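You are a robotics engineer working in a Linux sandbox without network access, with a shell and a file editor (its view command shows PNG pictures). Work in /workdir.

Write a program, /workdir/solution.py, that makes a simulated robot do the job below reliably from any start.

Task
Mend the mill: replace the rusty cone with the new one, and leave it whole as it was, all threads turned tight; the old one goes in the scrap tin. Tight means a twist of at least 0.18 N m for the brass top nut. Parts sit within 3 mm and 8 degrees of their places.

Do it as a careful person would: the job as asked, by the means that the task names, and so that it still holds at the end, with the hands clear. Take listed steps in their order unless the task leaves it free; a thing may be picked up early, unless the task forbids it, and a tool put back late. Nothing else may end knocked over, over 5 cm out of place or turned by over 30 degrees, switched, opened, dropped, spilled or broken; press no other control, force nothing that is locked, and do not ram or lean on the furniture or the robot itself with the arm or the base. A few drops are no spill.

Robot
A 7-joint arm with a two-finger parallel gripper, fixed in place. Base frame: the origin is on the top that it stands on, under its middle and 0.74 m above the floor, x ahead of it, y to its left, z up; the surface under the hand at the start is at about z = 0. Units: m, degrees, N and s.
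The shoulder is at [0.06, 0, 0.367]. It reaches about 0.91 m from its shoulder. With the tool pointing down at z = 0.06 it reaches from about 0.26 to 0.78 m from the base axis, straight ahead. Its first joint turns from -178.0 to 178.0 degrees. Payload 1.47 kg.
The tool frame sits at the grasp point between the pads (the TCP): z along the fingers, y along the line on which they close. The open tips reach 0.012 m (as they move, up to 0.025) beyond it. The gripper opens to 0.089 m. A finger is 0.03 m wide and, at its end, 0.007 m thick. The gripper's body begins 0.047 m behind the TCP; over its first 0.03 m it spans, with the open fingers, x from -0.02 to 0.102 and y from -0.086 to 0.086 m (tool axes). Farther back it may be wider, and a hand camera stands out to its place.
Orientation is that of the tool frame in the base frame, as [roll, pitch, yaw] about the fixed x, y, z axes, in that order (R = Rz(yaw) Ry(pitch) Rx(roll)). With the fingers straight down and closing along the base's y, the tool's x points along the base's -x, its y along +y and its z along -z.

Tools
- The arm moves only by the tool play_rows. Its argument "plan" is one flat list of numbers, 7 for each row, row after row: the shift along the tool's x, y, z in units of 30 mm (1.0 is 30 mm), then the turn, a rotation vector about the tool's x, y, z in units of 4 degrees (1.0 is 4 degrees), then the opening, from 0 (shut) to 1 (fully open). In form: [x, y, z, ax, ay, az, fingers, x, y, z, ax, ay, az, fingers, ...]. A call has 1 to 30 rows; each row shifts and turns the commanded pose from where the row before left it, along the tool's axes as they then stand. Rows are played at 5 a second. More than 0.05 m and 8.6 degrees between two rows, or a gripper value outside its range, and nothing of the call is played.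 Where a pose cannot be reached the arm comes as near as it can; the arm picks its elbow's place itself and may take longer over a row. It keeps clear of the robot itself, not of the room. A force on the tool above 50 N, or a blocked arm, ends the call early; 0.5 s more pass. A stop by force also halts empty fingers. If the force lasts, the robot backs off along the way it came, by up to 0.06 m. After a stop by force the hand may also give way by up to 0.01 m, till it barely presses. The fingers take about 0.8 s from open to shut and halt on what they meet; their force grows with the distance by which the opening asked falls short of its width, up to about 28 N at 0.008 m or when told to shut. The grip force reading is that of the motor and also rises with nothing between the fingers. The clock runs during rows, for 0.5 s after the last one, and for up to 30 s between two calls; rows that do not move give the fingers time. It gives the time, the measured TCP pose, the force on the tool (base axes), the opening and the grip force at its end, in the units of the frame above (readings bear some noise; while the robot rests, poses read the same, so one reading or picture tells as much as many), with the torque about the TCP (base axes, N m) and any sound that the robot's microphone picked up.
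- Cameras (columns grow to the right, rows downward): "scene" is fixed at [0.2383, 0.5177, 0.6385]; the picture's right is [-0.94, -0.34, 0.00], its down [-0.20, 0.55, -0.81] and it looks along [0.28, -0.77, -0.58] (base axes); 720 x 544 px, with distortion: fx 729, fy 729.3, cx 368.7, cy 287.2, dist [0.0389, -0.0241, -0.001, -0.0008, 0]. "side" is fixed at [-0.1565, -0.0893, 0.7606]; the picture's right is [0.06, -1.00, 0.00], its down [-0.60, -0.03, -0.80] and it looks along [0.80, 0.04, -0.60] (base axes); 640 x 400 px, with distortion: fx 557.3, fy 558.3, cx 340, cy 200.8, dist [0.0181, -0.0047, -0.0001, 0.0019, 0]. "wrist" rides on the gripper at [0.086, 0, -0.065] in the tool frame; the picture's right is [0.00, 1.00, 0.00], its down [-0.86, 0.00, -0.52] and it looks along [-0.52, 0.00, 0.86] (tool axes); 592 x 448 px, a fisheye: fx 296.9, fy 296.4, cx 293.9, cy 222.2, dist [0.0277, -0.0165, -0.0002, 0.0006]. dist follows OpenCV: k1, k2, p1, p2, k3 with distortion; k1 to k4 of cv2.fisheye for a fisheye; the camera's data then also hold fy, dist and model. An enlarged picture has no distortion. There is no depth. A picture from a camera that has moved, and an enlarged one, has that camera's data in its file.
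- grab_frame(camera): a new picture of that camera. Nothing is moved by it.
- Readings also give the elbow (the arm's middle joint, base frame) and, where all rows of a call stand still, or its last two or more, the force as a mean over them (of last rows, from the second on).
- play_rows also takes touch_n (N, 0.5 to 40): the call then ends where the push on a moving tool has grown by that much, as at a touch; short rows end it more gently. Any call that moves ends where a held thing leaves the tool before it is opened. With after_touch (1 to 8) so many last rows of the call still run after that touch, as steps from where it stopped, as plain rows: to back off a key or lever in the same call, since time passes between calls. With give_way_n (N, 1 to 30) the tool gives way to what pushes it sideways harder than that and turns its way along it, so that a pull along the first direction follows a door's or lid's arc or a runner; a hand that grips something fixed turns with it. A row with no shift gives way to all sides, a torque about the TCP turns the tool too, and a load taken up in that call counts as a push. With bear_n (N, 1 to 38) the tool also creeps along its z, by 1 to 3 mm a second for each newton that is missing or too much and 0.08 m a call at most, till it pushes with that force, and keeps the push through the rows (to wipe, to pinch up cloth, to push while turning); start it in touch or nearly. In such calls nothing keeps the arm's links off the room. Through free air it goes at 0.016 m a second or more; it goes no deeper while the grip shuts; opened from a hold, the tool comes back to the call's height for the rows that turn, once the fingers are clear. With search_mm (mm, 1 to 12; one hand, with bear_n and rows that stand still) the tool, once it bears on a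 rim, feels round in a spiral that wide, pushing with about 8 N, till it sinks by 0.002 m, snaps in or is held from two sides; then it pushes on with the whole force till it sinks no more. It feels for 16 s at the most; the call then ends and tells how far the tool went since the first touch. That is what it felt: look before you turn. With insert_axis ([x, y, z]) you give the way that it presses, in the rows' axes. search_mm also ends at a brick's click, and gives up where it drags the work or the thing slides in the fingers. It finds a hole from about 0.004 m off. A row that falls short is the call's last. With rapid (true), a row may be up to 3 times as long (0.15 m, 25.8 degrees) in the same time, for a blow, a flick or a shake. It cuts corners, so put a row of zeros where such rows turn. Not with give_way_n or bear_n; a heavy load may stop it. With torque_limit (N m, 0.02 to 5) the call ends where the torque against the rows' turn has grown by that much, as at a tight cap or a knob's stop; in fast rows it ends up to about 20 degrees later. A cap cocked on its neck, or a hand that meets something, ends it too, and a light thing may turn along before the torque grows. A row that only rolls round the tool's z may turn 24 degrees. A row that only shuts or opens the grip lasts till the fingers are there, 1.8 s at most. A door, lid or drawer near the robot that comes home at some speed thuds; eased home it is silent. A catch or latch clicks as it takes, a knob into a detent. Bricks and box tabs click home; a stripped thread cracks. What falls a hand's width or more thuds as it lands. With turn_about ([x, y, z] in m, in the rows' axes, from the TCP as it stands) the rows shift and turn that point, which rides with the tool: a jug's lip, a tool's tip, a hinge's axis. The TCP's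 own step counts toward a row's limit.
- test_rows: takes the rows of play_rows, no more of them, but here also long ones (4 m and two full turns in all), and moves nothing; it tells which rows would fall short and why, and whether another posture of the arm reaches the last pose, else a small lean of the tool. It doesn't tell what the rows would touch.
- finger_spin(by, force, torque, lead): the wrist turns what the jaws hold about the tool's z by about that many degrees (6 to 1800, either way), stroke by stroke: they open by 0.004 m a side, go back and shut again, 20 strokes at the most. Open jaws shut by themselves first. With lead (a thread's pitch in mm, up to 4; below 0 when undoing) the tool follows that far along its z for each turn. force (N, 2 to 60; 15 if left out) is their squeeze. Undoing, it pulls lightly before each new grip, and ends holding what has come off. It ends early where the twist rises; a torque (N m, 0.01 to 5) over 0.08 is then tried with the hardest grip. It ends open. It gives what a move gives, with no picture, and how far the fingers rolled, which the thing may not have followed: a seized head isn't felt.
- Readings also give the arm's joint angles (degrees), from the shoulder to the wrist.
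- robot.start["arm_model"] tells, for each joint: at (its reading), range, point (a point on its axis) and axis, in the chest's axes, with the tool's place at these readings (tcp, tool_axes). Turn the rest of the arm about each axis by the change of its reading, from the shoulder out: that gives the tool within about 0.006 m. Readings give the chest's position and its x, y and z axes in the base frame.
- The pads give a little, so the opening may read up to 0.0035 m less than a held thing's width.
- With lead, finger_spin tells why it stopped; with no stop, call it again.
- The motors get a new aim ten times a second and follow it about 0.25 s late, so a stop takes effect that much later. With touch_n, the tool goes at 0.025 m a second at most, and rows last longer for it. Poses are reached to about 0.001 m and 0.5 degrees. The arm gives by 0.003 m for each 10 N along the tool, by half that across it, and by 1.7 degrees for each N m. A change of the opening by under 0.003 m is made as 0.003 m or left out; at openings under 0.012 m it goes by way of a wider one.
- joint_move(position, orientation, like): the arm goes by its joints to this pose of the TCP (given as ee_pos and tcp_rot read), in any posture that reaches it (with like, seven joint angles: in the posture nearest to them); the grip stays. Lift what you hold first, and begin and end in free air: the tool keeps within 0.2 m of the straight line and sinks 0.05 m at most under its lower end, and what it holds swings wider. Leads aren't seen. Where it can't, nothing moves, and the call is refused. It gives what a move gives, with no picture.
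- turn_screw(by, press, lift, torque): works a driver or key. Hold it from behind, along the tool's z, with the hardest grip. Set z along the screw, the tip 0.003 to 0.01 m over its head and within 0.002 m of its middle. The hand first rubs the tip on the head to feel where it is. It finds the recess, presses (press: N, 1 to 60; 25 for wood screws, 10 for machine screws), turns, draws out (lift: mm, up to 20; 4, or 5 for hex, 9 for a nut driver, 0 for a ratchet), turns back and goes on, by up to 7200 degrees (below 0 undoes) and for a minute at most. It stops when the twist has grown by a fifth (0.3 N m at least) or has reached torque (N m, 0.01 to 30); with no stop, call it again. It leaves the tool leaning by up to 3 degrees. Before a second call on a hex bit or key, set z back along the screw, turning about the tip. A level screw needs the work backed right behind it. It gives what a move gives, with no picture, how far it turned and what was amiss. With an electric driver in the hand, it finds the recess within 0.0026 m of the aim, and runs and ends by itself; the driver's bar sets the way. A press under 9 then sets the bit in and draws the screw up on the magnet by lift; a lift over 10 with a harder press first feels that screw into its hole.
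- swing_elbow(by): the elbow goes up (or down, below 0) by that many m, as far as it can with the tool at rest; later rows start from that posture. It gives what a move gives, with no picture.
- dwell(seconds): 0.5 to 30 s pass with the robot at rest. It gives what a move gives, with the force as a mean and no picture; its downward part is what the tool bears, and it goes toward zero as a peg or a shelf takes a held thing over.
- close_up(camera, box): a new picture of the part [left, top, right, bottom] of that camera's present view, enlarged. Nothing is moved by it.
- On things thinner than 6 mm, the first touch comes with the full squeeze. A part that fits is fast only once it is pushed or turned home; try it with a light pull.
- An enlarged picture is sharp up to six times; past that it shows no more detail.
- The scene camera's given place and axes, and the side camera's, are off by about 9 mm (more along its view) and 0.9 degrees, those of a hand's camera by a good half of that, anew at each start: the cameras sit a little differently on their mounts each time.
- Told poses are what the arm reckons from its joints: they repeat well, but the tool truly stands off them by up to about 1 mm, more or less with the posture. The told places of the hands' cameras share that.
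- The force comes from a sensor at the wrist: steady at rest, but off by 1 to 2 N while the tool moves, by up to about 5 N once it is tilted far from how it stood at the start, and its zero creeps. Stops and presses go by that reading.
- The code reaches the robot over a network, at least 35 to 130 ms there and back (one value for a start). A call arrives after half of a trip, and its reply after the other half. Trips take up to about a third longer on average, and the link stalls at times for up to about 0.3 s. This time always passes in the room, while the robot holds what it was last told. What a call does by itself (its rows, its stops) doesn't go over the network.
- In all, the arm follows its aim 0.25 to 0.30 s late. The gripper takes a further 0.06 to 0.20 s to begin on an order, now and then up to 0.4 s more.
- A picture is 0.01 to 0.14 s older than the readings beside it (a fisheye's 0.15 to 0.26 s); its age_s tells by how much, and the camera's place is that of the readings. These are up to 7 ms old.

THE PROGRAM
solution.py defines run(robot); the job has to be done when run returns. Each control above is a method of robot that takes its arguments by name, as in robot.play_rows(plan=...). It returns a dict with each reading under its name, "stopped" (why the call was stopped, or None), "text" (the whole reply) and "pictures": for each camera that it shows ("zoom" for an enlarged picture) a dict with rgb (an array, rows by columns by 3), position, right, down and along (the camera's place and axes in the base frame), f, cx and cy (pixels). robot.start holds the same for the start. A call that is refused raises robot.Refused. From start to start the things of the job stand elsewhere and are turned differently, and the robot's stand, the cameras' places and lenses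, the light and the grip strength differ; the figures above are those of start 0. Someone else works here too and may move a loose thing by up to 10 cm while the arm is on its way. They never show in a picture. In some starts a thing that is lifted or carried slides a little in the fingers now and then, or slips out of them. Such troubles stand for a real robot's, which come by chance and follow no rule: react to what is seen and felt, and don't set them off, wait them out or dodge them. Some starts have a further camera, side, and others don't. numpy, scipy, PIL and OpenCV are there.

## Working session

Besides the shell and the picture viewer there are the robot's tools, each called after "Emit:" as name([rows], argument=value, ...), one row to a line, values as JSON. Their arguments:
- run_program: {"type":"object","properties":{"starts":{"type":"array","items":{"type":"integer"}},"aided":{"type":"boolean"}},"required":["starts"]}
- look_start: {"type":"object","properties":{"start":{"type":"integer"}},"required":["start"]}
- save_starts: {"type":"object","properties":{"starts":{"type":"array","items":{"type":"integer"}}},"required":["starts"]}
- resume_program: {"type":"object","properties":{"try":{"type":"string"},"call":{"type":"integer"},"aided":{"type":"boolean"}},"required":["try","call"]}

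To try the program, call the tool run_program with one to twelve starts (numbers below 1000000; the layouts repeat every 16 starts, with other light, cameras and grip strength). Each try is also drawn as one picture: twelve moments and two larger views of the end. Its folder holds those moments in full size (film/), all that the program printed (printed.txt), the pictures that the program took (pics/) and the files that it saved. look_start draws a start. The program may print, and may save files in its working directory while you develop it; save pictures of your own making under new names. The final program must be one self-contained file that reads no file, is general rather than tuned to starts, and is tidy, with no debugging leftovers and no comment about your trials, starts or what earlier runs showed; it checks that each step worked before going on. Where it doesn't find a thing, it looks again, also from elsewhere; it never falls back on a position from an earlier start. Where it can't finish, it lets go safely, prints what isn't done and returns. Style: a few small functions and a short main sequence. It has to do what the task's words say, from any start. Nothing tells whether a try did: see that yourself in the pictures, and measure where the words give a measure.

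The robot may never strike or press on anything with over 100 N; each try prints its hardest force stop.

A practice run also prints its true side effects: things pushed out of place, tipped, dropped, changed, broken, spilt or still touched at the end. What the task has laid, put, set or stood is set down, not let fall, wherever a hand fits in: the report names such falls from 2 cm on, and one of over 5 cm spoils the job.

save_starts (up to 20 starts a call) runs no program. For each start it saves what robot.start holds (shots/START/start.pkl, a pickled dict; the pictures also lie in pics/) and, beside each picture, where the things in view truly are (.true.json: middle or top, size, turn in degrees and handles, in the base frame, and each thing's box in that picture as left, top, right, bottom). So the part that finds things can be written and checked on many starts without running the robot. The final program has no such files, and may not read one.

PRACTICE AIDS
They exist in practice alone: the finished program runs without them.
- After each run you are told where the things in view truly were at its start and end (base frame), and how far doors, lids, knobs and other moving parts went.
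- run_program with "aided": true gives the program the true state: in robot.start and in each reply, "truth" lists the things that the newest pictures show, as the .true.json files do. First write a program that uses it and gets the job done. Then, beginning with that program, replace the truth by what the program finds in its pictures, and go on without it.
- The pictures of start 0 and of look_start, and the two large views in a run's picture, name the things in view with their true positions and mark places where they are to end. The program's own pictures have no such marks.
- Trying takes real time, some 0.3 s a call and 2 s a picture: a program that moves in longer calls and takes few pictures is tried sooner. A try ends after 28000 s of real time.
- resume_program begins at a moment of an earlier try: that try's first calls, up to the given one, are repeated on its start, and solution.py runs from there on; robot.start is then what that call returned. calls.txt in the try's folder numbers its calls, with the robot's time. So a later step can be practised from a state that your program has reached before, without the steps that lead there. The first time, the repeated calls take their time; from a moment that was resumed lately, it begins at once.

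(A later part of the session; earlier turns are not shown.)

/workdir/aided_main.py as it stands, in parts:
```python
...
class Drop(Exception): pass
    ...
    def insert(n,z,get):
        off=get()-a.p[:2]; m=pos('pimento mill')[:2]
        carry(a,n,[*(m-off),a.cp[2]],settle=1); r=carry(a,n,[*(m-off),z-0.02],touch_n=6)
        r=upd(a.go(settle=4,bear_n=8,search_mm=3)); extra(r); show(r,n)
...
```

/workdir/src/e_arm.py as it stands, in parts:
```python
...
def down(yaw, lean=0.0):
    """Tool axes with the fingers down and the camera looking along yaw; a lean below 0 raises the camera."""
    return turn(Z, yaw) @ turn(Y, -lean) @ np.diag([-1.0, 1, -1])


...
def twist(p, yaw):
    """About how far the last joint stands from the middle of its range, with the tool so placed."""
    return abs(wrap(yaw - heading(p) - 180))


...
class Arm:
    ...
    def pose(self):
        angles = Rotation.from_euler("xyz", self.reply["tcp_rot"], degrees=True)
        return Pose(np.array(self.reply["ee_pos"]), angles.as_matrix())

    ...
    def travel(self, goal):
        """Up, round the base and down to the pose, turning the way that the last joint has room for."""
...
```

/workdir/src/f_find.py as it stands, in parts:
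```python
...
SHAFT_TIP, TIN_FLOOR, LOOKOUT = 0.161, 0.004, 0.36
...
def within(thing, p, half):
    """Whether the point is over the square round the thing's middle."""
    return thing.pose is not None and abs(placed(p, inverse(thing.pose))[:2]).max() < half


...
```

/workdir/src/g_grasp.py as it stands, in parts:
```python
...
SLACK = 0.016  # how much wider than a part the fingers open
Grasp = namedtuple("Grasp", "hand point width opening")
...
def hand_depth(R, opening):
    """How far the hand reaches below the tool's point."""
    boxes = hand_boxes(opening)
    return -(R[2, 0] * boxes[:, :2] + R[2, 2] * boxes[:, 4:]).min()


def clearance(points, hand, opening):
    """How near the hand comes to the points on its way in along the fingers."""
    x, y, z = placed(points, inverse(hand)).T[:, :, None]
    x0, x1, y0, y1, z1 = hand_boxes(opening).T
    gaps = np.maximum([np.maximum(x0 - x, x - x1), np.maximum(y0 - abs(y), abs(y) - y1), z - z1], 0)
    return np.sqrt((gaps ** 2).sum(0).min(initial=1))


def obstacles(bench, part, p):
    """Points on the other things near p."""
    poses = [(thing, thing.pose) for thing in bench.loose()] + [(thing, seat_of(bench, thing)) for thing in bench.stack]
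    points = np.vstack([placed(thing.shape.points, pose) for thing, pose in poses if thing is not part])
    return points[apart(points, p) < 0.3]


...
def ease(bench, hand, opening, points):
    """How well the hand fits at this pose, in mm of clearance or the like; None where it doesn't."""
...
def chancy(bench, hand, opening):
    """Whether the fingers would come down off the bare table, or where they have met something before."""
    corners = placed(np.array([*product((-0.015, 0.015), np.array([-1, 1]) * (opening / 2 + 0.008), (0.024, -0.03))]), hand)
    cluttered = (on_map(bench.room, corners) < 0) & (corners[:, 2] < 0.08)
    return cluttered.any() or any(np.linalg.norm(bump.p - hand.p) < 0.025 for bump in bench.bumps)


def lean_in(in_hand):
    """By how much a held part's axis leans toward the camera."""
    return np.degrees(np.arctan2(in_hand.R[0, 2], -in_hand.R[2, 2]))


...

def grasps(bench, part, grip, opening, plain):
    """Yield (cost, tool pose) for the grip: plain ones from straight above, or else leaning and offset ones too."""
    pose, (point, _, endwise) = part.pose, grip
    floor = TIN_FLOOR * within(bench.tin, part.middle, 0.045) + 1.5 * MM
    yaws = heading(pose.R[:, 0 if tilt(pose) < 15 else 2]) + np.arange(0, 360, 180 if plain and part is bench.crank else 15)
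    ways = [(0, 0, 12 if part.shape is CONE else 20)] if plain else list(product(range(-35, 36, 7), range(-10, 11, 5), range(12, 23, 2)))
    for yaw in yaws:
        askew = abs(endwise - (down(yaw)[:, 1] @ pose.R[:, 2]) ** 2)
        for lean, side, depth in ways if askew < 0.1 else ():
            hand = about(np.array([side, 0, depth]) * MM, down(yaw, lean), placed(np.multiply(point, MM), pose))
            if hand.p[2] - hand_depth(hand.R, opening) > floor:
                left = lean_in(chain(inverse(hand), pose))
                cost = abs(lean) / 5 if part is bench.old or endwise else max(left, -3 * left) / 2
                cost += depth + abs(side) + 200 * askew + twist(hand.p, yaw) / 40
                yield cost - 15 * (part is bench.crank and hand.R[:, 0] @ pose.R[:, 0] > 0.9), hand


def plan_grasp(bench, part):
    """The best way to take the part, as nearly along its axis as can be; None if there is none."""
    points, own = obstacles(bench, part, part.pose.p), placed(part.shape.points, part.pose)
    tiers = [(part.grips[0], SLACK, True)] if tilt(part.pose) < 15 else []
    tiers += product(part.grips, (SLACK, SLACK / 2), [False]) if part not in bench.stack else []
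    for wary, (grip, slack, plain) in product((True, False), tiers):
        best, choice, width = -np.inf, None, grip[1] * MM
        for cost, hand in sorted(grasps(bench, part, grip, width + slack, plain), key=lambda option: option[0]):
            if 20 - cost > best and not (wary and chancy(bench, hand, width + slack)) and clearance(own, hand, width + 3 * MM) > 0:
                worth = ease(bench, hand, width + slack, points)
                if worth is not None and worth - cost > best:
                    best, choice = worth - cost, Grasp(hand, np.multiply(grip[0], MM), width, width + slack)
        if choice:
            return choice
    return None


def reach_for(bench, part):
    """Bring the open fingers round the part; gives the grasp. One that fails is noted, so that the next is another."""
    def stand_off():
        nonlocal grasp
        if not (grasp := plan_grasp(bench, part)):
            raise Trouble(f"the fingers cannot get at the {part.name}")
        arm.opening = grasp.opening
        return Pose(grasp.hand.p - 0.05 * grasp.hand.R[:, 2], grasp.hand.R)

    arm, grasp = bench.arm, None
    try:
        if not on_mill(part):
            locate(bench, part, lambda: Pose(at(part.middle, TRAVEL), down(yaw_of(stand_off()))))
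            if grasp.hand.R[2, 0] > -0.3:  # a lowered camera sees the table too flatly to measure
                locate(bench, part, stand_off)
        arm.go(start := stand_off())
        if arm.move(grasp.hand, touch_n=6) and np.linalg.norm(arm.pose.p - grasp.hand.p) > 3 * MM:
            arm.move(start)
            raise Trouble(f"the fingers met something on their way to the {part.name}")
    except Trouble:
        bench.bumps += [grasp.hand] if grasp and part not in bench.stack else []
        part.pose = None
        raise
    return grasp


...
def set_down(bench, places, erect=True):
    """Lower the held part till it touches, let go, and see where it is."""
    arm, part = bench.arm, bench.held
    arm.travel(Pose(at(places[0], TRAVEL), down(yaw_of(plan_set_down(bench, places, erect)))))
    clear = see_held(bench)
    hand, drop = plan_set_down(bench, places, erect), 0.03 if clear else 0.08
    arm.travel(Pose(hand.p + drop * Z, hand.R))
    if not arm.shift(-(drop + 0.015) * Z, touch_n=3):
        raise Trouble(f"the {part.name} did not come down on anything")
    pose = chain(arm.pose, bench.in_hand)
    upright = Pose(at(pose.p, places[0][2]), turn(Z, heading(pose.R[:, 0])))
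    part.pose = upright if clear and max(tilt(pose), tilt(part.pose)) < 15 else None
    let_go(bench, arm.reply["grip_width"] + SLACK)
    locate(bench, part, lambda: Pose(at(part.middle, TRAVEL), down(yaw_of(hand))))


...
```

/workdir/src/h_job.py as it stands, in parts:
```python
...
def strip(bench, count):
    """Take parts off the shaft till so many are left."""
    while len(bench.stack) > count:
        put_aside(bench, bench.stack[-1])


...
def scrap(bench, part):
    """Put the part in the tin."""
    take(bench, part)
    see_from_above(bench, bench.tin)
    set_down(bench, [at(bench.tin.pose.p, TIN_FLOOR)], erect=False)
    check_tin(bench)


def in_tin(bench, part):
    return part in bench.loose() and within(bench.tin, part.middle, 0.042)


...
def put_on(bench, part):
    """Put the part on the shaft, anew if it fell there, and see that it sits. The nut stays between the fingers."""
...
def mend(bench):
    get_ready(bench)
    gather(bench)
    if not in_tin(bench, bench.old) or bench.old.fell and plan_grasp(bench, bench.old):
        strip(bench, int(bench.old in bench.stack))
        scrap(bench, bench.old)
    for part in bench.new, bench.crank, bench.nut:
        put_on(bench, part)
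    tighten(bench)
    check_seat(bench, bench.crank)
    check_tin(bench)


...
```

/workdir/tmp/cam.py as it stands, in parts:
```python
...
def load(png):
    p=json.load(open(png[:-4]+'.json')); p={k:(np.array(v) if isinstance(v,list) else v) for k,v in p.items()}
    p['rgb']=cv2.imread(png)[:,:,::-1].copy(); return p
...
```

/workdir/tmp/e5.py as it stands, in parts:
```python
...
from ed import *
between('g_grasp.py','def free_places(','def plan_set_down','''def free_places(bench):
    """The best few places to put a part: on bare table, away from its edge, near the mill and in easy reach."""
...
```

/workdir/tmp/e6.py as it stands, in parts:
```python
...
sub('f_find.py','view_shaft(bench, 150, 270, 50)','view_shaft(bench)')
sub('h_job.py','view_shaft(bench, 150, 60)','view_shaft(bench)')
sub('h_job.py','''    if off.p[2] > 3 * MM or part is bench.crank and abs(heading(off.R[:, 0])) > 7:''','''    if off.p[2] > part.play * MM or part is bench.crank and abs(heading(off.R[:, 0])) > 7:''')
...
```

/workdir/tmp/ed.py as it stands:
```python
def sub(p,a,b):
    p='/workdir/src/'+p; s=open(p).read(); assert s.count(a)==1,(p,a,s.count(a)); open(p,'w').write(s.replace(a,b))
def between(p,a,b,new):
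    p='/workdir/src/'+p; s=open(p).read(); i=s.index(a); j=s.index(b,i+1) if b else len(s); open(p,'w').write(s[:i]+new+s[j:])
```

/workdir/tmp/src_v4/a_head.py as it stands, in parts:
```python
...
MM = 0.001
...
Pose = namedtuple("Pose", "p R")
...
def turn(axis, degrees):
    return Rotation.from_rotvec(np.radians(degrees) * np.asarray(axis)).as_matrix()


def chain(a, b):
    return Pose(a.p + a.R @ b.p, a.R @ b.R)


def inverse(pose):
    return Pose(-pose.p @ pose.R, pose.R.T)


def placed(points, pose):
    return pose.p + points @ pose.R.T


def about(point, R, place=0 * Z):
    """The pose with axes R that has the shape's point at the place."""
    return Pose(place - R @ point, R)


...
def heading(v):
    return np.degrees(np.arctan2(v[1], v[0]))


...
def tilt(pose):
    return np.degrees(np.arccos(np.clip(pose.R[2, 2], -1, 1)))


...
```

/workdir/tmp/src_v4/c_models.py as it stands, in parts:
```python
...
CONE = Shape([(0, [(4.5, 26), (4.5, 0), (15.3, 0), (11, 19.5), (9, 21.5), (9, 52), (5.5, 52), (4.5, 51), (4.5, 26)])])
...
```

View /workdir/runs/023_start59/film.png

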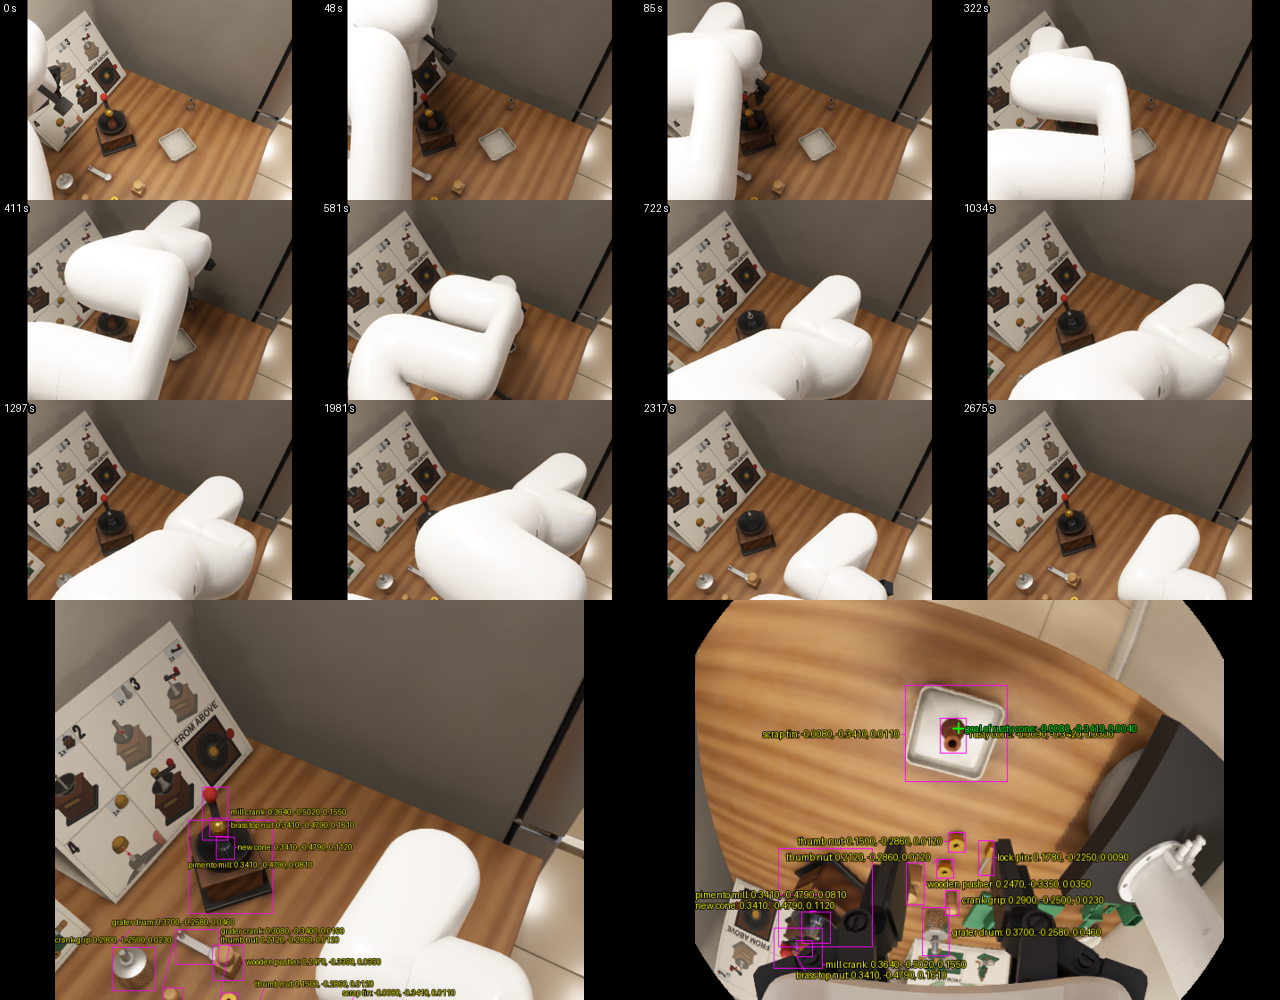

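```bash
cd /workdir && python3 - <<'E'
import pickle,numpy as np
d=pickle.load(open('runs/023_start59/log.pkl','rb')); last={}
for e in d['log']:
    for t in e['truth']:
        if 'centre' in t and t['name'] in('scrap tin','wooden pusher'):
            c=np.array(t['centre']); n=t['name']
            if n not in last or np.linalg.norm(c-last[n][0])>.004: print(n,'call',e['tag'],c,'last seen at',last.get(n,[0,0])[1])
            last[n]=c,e['tag']
E
sed -n 351,470p runs/023_start59/trace.txt | grep -vE " pic |^==|recognised" | sed -E 's/ +/ /g; s/F \[[^]]*\]//; s/stopped in.*/STOP/; s/play_r//' | cut -c1-130
```

```text
wooden pusher call 1 [ 0.165 -0.352  0.035] last seen at 0
scrap tin call 14 [ 0.13  -0.555  0.011] last seen at 0
scrap tin call 261 [ 0.075 -0.343  0.225] last seen at 255
wooden pusher call 267 [ 0.247 -0.335  0.035] last seen at 261
scrap tin call 311 [-0.009 -0.343  0.011] last seen at 273
 plan_grasp top nut t148 y62 l21 pt[0. 0. 7.] w26 at[10. 0. 14.]
254 852s  [ 165.4 -617.2 249.9] y62 l-0  w42.5 j [-66 36 -20 82 13 64 30] 
 plan_grasp top nut t148 y50 l7 pt[0. 0. 7.] w26 at[-0. 0. 14.]
256 861s  touch_n=8 [ 161.6 -622.1 77.4] y50 l7  w42.5 j [-72 55 -15 77 21 56 36] 
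257 864s  touch_n=6 [ 165.3 -617.6 29.1] y50 l7  w42.5 j [-72 60 -14 77 22 51 35] 
258 870s  [ 165.6 -619.1 30.3] y50 l7  w28.8 j [-72 60 -14 77 23 51 35] 
259 872s  touch_n=12 [ 163.1 -620.6 57.2] y50 l7  w28.8 j [-72 57 -15 77 22 53 36] 
260 876s  [ 43.9 -403.8 248.9] y-1 l-0  w28.8 j [-56 -8 -36 138 -6 49 93] 
 see_held top nut True like 0.47 [-6.1 0.1 9.3] lean 141.3 err [-1.7 2.1 2.4] y76 t139
262 879s  [ 11. -404.4 249.8] y-1 l-60  w28.8 j [-48 12 -22 130 -53 76 142] 
263 887s  touch_n=8 [ 10. -404.2 87. ] y-1 l-60  w28.8 j [-54 38 -18 126 -54 59 156] STOP
!! TROUBLE the hand met something on its way
264 889s dwell seconds=2 [ 9.9 -404.3 87.3] y-1 l-60  w28.8 j [-54 38 -18 126 -54 59 156] 
265 897s  touch_n=10 [ 10.8 -404.5 250.4] y-1 l-60  w28.8 j [-49 12 -22 130 -53 76 142] 
266 900s  [ 45. -404.1 250.5] y-1 l-0  w28.8 j [-56 -8 -35 137 -6 49 93] 
 see_held top nut True like 0.56 [-6.1 0. 9.5] lean 141.3 err [-1.7 1.9 1.8] y76 t139
268 904s  [ 12.2 -404.8 251. ] y-1 l-60  w28.8 j [-49 12 -21 130 -52 76 141] 
269 911s  touch_n=8 [ 11.2 -404. 86.6] y-1 l-60  w28.8 j [-54 38 -18 125 -53 60 156] STOP
!! TROUBLE the hand met something on its way
270 914s dwell seconds=2 [ 11.3 -404.1 86.8] y-1 l-60  w28.8 j [-54 38 -18 125 -53 60 156] 
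271 921s  touch_n=10 [ 11.6 -403.7 249.6] y-1 l-60  w28.8 j [-49 12 -21 130 -52 76 141] 
272 925s  [ 45. -404.2 249. ] y-0 l-0  w28.8 j [-57 -8 -35 138 -6 49 93] 
 see_held top nut True like 0.57 [-6.1 0. 9.3] lean 141.3 err [-1.6 1.7 2.5] y75 t139
274 928s  [ 12. -404. 249.6] y-0 l-60  w28.8 j [-49 12 -21 130 -53 76 142] 
275 936s  touch_n=8 [ 10.6 -405.2 84.7] y-1 l-60  w28.8 j [-55 38 -17 125 -54 60 156] STOP
!! TROUBLE the hand met something on its way
276 937s  touch_n=3 [ 11. -404.9 83.5] y-1 l-60  w28.8 j [-54 39 -17 125 -54 60 156] STOP
277 938s  [ 11.7 -404.7 83.8] y-1 l-60  w44.9 j [-54 39 -17 125 -54 60 156] 
278 939s  [ 54.7 -405.1 109.1] y-1 l-60  w44.9 j [-51 36 -15 123 -49 66 154] 
279 942s dwell seconds=2 [ 54.5 -405.1 109. ] y-1 l-60  w44.9 j [-51 36 -15 123 -49 66 154] 
280 948s  touch_n=10 [ 54.6 -405.2 250.7] y-1 l-60  w44.9 j [-46 15 -18 126 -48 80 142] 
281 950s  [ 54.6 -405.2 250.6] y-1 l-60  w88.8 j [-46 15 -18 126 -48 80 142] 
282 954s  [ 60. -416. 360.2] y-21 l0  w88.8 j [-59 -13 -29 124 -6 68 117] 
284 958s  [ 59.9 -416. 360. ] y-262 l-0  w88.8 j [-47 -15 -39 124 -10 68 0] 
286 963s  [ 59.5 -416.3 360.6] y-142 l-0  w88.8 j [ -27 -22 -55 123 -19 71 -113] 
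288 986s  [ -23.9 -419.9 249.5] y32 l0  w88.8 j [-54 -3 -48 133 -2 49 48] 
290 991s  [ -24.2 -420.5 249.5] y-218 l0  w88.8 j [-49 -3 -52 132 -3 50 -61] 
 plan_grasp top nut t178 y83 l35 pt[0. 0. 7.] w26 at[-0. 0. 20.]
292 996s  [ -46.2 -408.6 249.2] y83 l-0  w42.5 j [-54 -5 -50 134 -5 49 -4] 
294 1001s  [ -25. -420.1 359.2] y-33 l0  w42.5 j [-64 -11 -35 121 -7 68 117] 
296 1006s  [ -24.9 -420.1 359.2] y87 l0  w42.5 j [-50 -14 -48 121 -10 69 0] 
298 1011s  [ -25.1 -420.6 359.3] y-153 l-0  w42.5 j [ -29 -23 -64 120 -21 72 -111] 
300 1034s  [ -24.7 -420.5 248.6] y32 l0  w42.5 j [-51 -3 -50 133 -2 49 48] 
302 1038s  [ -24.6 -420.5 248.9] y-218 l-0  w42.5 j [-47 -3 -54 133 -3 49 -61] 
 plan_grasp top nut t177 y82 l35 pt[0. 0. 7.] w26 at[ 0. 0. 20.]
304 1044s  [ -51.8 -448.2 248.2] y83 l35  w42.5 j [-70 41 -46 85 18 100 -21] 
305 1052s  touch_n=8 [ -51.6 -448.7 70. ] y82 l35  w42.5 j [-73 58 -39 88 27 82 -23] 
306 1055s  touch_n=6 [ -47.4 -419.5 28.7] y82 l35  w42.5 j [-72 59 -38 95 29 74 -25] 
307 1056s  touch_n=6 [ -48.3 -420.1 30.8] y82 l35  w42.5 j [-71 59 -38 95 29 75 -24] 
308 1057s  [ -48.4 -420.1 30.9] y82 l35  w26.9 j [-71 59 -38 95 29 75 -24] 
309 1059s  touch_n=12 [ -50.5 -436.4 55.3] y82 l35  w26.9 j [-72 58 -38 92 27 79 -23] 
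310 1065s  [ 44. -404.5 249.6] y-0 l0  w26.9 j [-44 -9 -48 137 -9 49 95] 
 see_held top nut True like 0.73 [-4.6 0.1 14. ] lean 143.1 err [-0.7 0.5 2.1] y82 t145
312 1068s  [ 16. -405.6 249.8] y-0 l-60  w26.9 j [-38 14 -32 130 -50 74 140] 
313 1077s  touch_n=8 [ 15.4 -404. 55.3] y-0 l-60  w26.9 j [-43 47 -28 124 -45 52 153] 
314 1078s  touch_n=3 [ 15.3 -404. 46.7] y-0 l-60  w26.9 j [-43 48 -28 123 -45 51 153] STOP
315 1080s  [ 15.2 -403.9 46.6] y-0 l-60  w42.7 j [-43 48 -28 123 -45 51 153] 
316 1081s  [ 59. -404.6 71.9] y-0 l-60  w42.7 j [-40 45 -26 121 -41 58 151] 
317 1086s  [ 60.2 -415.3 360. ] y-22 l-0  w42.7 j [-47 -15 -39 124 -11 68 121] 
319 1090s  [ 60. -415.3 359.6] y-262 l-0  w42.7 j [-27 -22 -55 123 -19 71 8] 
321 1095s  [ 60.1 -415.1 359.8] y-142 l0  w42.7 j [ -4 -44 -66 121 -40 82 -94] 
323 1119s  [ -24. -419.8 249.3] y32 l-0  w42.7 j [-34 -5 -67 133 -7 49 52] 
325 1123s  [ -24. -419.3 249.5] y-218 l-0  w42.7 j [-16 -20 -83 132 -26 53 -44] 
327 1130s  [ -42.6 -419.7 249.2] y-1 l-0  w42.7 j [-37 -3 -66 132 -4 49 80] 
 plan_grasp top nut t92 y-167 l35 pt[0. 0. 7.] w26 at[ 0. 0. 22.]
329 1136s  [ -43.2 -419.5 249.9] y-168 l-0  w42.7 j [-13 -31 -85 130 -36 58 -89] 
330 1137s  [ -43.2 -419.4 249.8] y-168 l-0  w42.7 j [-13 -31 -85 130 -36 58 -89] 
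 plan_grasp top nut t92 y-169 l35 pt[0. 0. 7.] w26 at[ 0. 0. 22.]
332 1140s  [ -5.8 -414.1 249.4] y-169 l35  w42.7 j [-19 -8 -64 139 -54 57 -58] 
333 1148s  touch_n=8 [ -6.1 -413.8 71.4] y-169 l35  w42.7 j [-36 38 -49 141 -32 15 -58] 
334 1150s  touch_n=6 [ -22.2 -417.9 49.1] y-169 l35  w42.7 j [-41 43 -47 139 -32 11 -58] STOP
335 1151s  [ -5.5 -412.6 71.4] y-169 l35  w42.7 j [-37 37 -49 141 -33 14 -58] 
!! TROUBLE the fingers met something on their way to the top nut
336 1154s dwell seconds=2 [ -5.6 -412.8 71.3] y-169 l35  w42.7 j [-37 37 -49 141 -33 14 -58] 
```

```bash
cd /workdir && n=$(grep -n "on their way to the new" runs/023_start63/trace.txt | head -1 | cut -d: -f1); sed -n "$((n-16)),$((n+135))p" runs/023_start63/trace.txt | grep -E "plan_grasp|touch_n=[68]|TROUBLE|new cone True|mill True" | sed -E 's/ +/ /g; s/recognised/R/; s/stopped in.*/STOP/; s/play_r//; s/tint \[[^]]*\]//' | cut -c1-130; grep -n -B1 "new cone True" runs/023_start63/trace.txt | grep pic | sed -n '5,12p' | tr '\n' ' '
```

```text
 plan_grasp new cone t97 y-200 l-0 pt[ 0. 0. 26.] w52 at[ 0. 0. 22.]
179 1032s  touch_n=8 [ 437.7 -502.6 250.7] y-200 l0 F [0.4 0.2 0. ] w68.1 j [-50 35 -4 80 3 65 -35] 
 R new cone True like 0.59  [ 437.5 -501.9 12.1] y-113.8 t97.0 err [ 4.5 -1.9 0.1] y-16 t97
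 plan_grasp new cone t97 y-204 l-0 pt[ 0. 0. 26.] w52 at[10. 0. 22.]
181 1040s  touch_n=8 [ 428. -497.9 84.3] y-204 l0 F [ 0.1 -0.2 0.5] w68.1 j [-50 48 -4 89 5 44 -33] 
 R new cone True like 0.78  [ 433.5 -501.1 12.1] y-106.8 t97.0 err [ 0.5 -1.1 0.1] y-16 t97
 plan_grasp new cone t97 y-197 l-0 pt[ 0. 0. 26.] w52 at[10. 0. 22.]
183 1042s  touch_n=8 [ 423.9 -498. 84.3] y-197 l-0 F [-0.3 0.2 0. ] w68.1 j [-51 47 -3 90 3 43 -39] 
 R new cone True like 0.63  [ 433.7 -501.1 12.1] y-105.8 t97.0 err [ 0.7 -1.1 0.1] y-16 t97
 plan_grasp new cone t97 y-196 l-0 pt[ 0. 0. 26.] w52 at[ 5. 0. 22.]
185 1044s  touch_n=8 [ 428.6 -500. 84.6] y-196 l-0 F [-0.3 0.3 0.5] w68.1 j [-51 48 -3 88 3 44 -40] 
186 1047s  touch_n=6 [ 428. -500.4 54.8] y-196 l-0 F [-0.6 0.6 -0.4] w68.1 j [-52 52 -3 87 3 41 -40] STOP
!! TROUBLE the fingers met something on their way to the new cone
 R mill True like 0.84  [ 349.9 -439.6 80.5] y90.2 t0.0 err [-0.1 -1.6 -0.5] y-90 t0
193 1064s  touch_n=8 [ 351.3 -439.2 251.4] y-261 l0 F [-0.3 0.1 0.1] w88.8 j [-42 16 -16 110 5 55 21] 
 R new cone True like 0.61  [ 433.9 -501.4 12.2] y-61.2 t96.6 err [ 0.9 -1.4 0.2] y-16 t97
 plan_grasp new cone t97 y-196 l7 pt[ 0. 0. 26.] w52 at[ 0. 0. 16.]
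 R new cone True like 0.66  [ 435.2 -501.9 12.2] y-67.0 t96.6 err [ 2.2 -1.9 0.2] y-16 t97
 plan_grasp new cone t97 y-202 l-0 pt[ 0. 0. 26.] w52 at[-10. 0. 14.]
213 1134s  touch_n=8 [ 443.8 -505.9 77.2] y-202 l0 F [-0.1 0. 0. ] w68.1 j [-49 51 -5 83 6 46 -34] 
 R new cone True like 0.72  [ 433.9 -501.4 12.2] y-61.6 t96.6 err [ 0.9 -1.4 0.2] y-16 t97
 plan_grasp new cone t97 y-197 l7 pt[ 0. 0. 26.] w52 at[ 0. 0. 16.]
215 1136s  touch_n=8 [ 440.4 -504.7 79.5] y-197 l7 F [-2.2 -0.3 2.7] w68.1 j [-47 54 -6 76 2 55 -36] 
216 1138s  touch_n=8 [ 442.1 -503.8 77.8] y-197 l7 F [-1.6 -0.8 3.2] w68.1 j [-47 55 -7 76 2 55 -35] 
217 1139s  touch_n=6 [ 441.4 -503.2 74.3] y-197 l7 F [-0.2 0.3 0.4] w68.1 j [-47 55 -7 76 2 55 -35] STOP
!! TROUBLE the fingers met something on their way to the new cone
 R mill True like 0.85  [ 349.9 -439.2 80.5] y90.2 t0.0 err [-0.1 -1.2 -0.5] y-90 t0
225 1157s  touch_n=8 [ 349.5 -439.6 249.6] y-261 l-0 F [0.4 0.1 0.1] w88.8 j [-39 16 -19 111 7 54 20] 
 R new cone True like 0.58  [ 433.4 -501.2 12.1] y-107.0 t97.0 err [ 0.4 -1.2 0.1] y-16 t97
 plan_grasp new cone t97 y-197 l14 pt[ 0. 0. 26.] w52 at[ 5. 0. 18.]
 R new cone True like 0.65  [ 435.6 -502.1 12.1] y-112.9 t97.0 err [ 2.6 -2.1 0.1] y-16 t97
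 plan_grasp new cone t97 y-203 l-0 pt[ 0. 0. 26.] w52 at[-10. 0. 14.]
244 1227s  touch_n=8 [ 444.4 -505.9 76.6] y-203 l-0 F [0. 0.5 0.2] w68.1 j [-46 52 -8 84 9 45 -35] 
 R new cone True like 0.78  [ 433.4 -501.2 12.1] y-107.0 t97.0 err [ 0.4 -1.2 0.1] y-16 t97
 plan_grasp new cone t97 y-197 l14 pt[ 0. 0. 26.] w52 at[ 5. 0. 18.]
246 1229s  touch_n=8 [ 446.6 -504.2 79.1] y-199 l8 F [-0.3 0.3 0.5] w68.1 j [-45 57 -10 72 5 58 -34] STOP
!! TROUBLE the hand met something on its way
 R mill True like 0.83  [ 349.8 -439.5 80.5] y90.2 t0.0 err [-0.2 -1.5 -0.5] y-90 t0
252 1246s  touch_n=8 [ 349. -440.2 249.9] y-261 l0 F [0. 0.3 0.2] w88.8 j [-36 17 -23 110 8 55 19] 
242-178 pic 51 close_up 246-180 pic 52 close_up 250-182 pic 53 close_up 254-184 pic 54 close_up 293-210 pic 63 close_up 300-212 pic 64 close_up 304-214 pic 65 close_up 348-241 pic 74 close_up 
```

View /workdir/runs/023_start63/film.png

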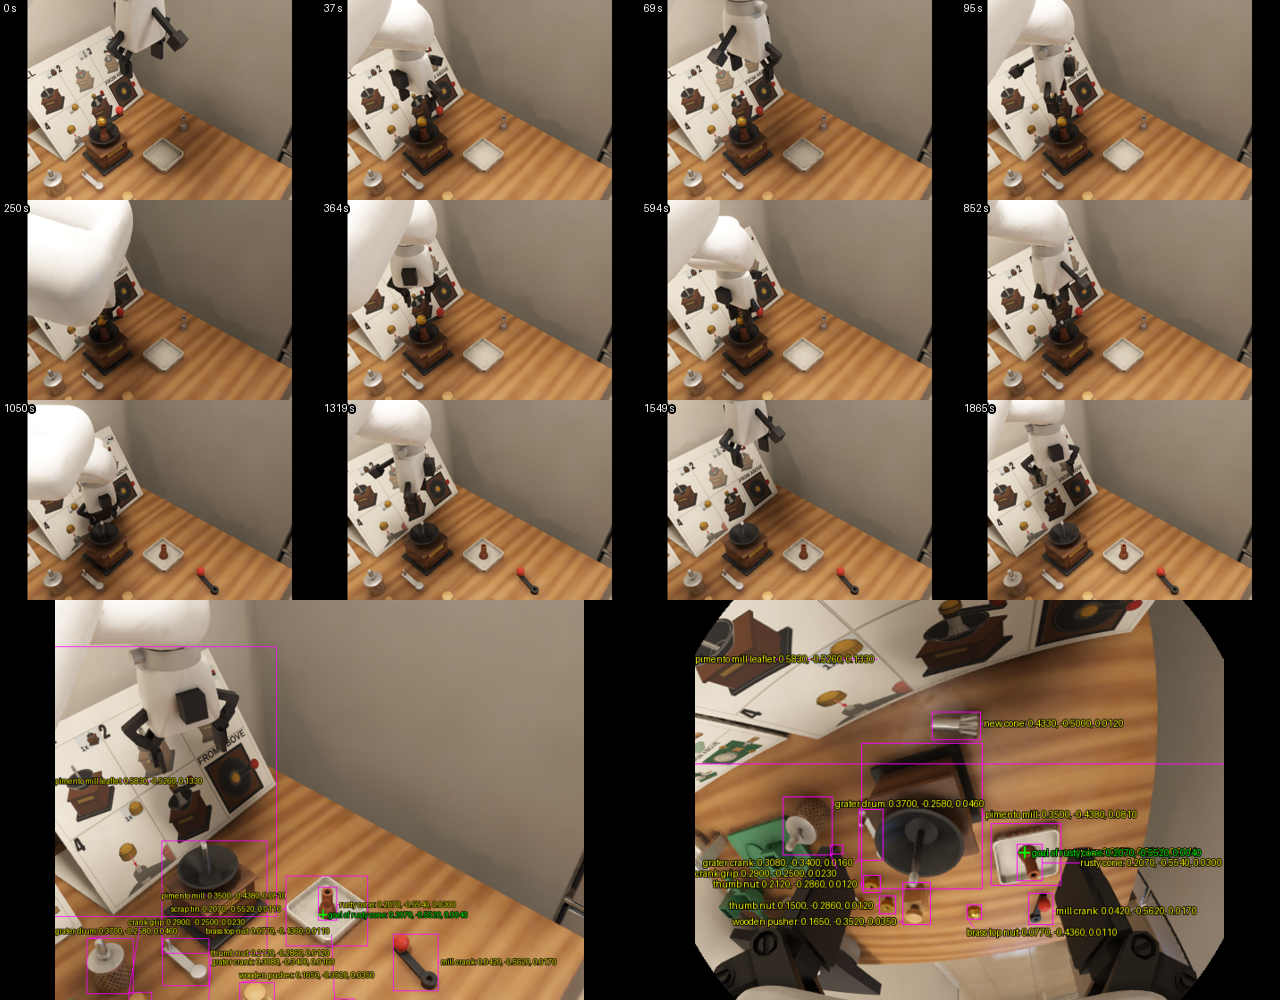

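```bash
cd /workdir && python3 - <<'E'
import sys; sys.path.insert(0,'tmp')
from ed import *
sub('g_grasp.py','''    return -(R[2, 0] * boxes[:, :2] + R[2, 2] * boxes[:, 4:]).min()
''','''    return -(R[2, 0] * boxes[:, :2] - abs(R[2, 1]) * boxes[:, 3:4] + R[2, 2] * boxes[:, 4:]).min()
''')
sub('g_grasp.py','''def obstacles(''','''def between_fingers(points, hand, opening):
    x, y, z = placed(points, inverse(hand)).T
    return ((abs(x) < 0.017) & (abs(y) < opening / 2) & (z < 0.0255)).any()


def obstacles(''')
between('g_grasp.py','def grasps(','def reach_for','''def grasps(bench, part, grip, opening, plain):
    """Yield (cost, tool pose) for the grip: plain ones from straight above, or else leaning and offset ones too."""
    pose, (point, _, endwise) = part.pose, grip
    floor = TIN_FLOOR * within(bench.tin, part.middle, 0.045) + 1.5 * MM
    yaws = heading(pose.R[:, 0 if tilt(pose) < 15 else 2]) + np.arange(0, 360, 180 if plain and part is bench.crank else 15)
    rolls = (0, -18, 18) if abs(pose.R[2, 2]) < 0.2 and not endwise else (0,)
    ways = list(product(range(-35, 36, 7), rolls, range(-10, 11, 5), range(12, 23, 2)))
    for yaw in yaws:
        askew = abs(endwise - (down(yaw)[:, 1] @ pose.R[:, 2]) ** 2)
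        for lean, roll, side, depth in () if askew > 0.1 else [(0, 0, 0, 12 if part.shape is CONE else 20)] if plain else ways:
            hand = about(np.array([side, 0, depth]) * MM, down(yaw, lean) @ turn(X, roll), placed(np.multiply(point, MM), pose))
            if hand.p[2] - hand_depth(hand.R, opening) > floor:
                left = lean_in(chain(inverse(hand), pose))
                cost = abs(lean) / 5 if part is bench.old or endwise else max(left, -3 * left) / 2
                cost += depth + abs(side) + abs(roll) + 200 * askew + twist(hand.p, yaw) / 40
                yield cost - 15 * (part is bench.crank and hand.R[:, 0] @ pose.R[:, 0] > 0.9), hand


def plan_grasp(bench, part):
    """The best way to take the part, as nearly along its axis as can be; None if there is none."""
    points, own = obstacles(bench, part, part.pose.p), placed(part.shape.points, part.pose)
    loose = part not in bench.stack
    tiers = [(part.grips[0], SLACK, True)] if tilt(part.pose) < 15 else []
    tiers += product(part.grips, (SLACK, SLACK / 2), [False]) if loose else []
    for wary, (grip, slack, plain) in product((True, False), tiers):
        best, choice, width = -np.inf, None, grip[1] * MM
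        for cost, hand in sorted(grasps(bench, part, grip, width + slack, plain), key=lambda option: option[0]):
            if 20 - cost < best or wary and chancy(bench, hand, width + slack) or clearance(own, hand, width + 3 * MM) == 0:
                continue
            worth = ease(bench, hand, width + slack, points)
            if worth is not None and worth - cost > best and not (loose and between_fingers(points, hand, width + slack)):
                best, choice = worth - cost, Grasp(hand, np.multiply(grip[0], MM), width, width + slack)
        if choice:
            return choice
    return None


''')
sub('g_grasp.py','''    arm.travel(Pose(hand.p + drop * Z, hand.R))
    if not arm.shift''','''    bench.bumps.append(hand)  # stays noted unless the way down is free
    arm.travel(Pose(hand.p + drop * Z, hand.R))
    bench.bumps.pop()
    if not arm.shift''')
sub('h_job.py','''    if not in_tin(bench, bench.old) or bench.old.fell and plan_grasp(bench, bench.old):
        strip(bench, int(bench.old in bench.stack))
        scrap(bench, bench.old)
    for part in bench.new, bench.crank, bench.nut:
        put_on(bench, part)
''','''    if bench.old in bench.stack:
        strip(bench, 1)
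    if not in_tin(bench, bench.old) or bench.old.fell and plan_grasp(bench, bench.old):
        scrap(bench, bench.old)
    for count, part in enumerate((bench.new, bench.crank, bench.nut)):
        if part not in bench.stack:
            strip(bench, count)
        put_on(bench, part)
''')
E
ls tmp/*.py | tr '\n' ' '; grep -ln RESUME tmp/*.py; grep -nE "TROUBLE|DROP|^== " runs/023_start63/trace.txt | sed -n 1,30p | cut -c1-70; sed -n '/EMULATED DROP/,+6p' runs/023_start63/trace.txt | cut -c1-60
```

```text
tmp/cam.py tmp/caught.py tmp/collect.py tmp/dev.py tmp/drop.py tmp/e1.py tmp/e2.py tmp/e3.py tmp/e4.py tmp/e5.py tmp/e6.py tmp/ed.py tmp/foot.py tmp/logm.py tmp/mont.py tmp/p1.py tmp/p2.py tmp/q.py tmp/stat.py tmp/t1.py tmp/t2.py tmp/t3.py tmp/t4.py tmp/t5.py tmp/t6.py tmp/t7.py tmp/t8.py tmp/t9.py tmp/t_bal.py tmp/t_cal.py tmp/t_drops.py tmp/t_fall.py tmp/t_hop.py tmp/t_hop2.py tmp/t_hop3.py tmp/t_joint.py tmp/t_like.py tmp/t_map.py tmp/t_map2.py tmp/t_map3.py tmp/t_map4.py tmp/t_nut.py tmp/t_nut2.py tmp/t_sh.py tmp/t_tint.py tmp/tab.py tmp/v.py tmp/v1.py tmp/v2.py tmp/foot.py
4:== survey mill cpu0 mb106
25:== survey scrap tin cpu8 mb264
37:== survey new cone cpu10 mb264
44:== gather cpu12 mb281
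45:== put_aside top nut cpu12 mb281
67:== set_down cpu13 mb281
69:!! EMULATED DROP
70:!! TROUBLE the part slipped out of the fingers
71:== back_off cpu13 mb281
75:== survey top nut cpu13 mb281
76:== rummage top nut cpu13 mb281
89:== gather cpu14 mb281
90:== put_aside top nut cpu14 mb281
118:== set_down cpu15 mb281
130:== put_aside crank cpu15 mb281
148:== set_down cpu22 mb281
160:== scrap rusty cone cpu24 mb281
182:== set_down cpu25 mb281
195:== check_tin cpu25 mb281
202:== put_on new cone cpu26 mb281
203:== fetch new cone cpu26 mb281
219:!! EMULATED DROP
220:!! TROUBLE the part slipped out of the fingers
221:== back_off cpu27 mb281
225:== survey new cone cpu27 mb281
237:== gather cpu35 mb283
238:== put_on new cone cpu35 mb283
239:== fetch new cone cpu35 mb283
260:!! TROUBLE the fingers met something on their way to the new cone
261:== back_off cpu41 mb283
!! EMULATED DROP
!! TROUBLE the part slipped out of the fingers
== back_off cpu13 mb281
54 316s dwell seconds=2 [ 352.5 -438.7  250.3] y-45 l-0 F [-
55 317s play_r touch_n=10 [ 352.5 -438.7  250.3] y-45 l-0 F 
56 319s play_r [ 352.5 -438.6  250.3] y-45 l-0 F [-0.2  0.4 
== survey top nut cpu13 mb281
!! EMULATED DROP
!! TROUBLE the part slipped out of the fingers
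== back_off cpu27 mb281
164 991s dwell seconds=2 [ 266.8 -617.2  250.1] y60 l0 F [-0
165 992s play_r touch_n=10 [ 266.8 -617.2  250.1] y60 l0 F [
166 994s play_r [ 266.7 -617.2  249.9] y60 l0 F [-0.2  0.1  
== survey new cone cpu27 mb281
```

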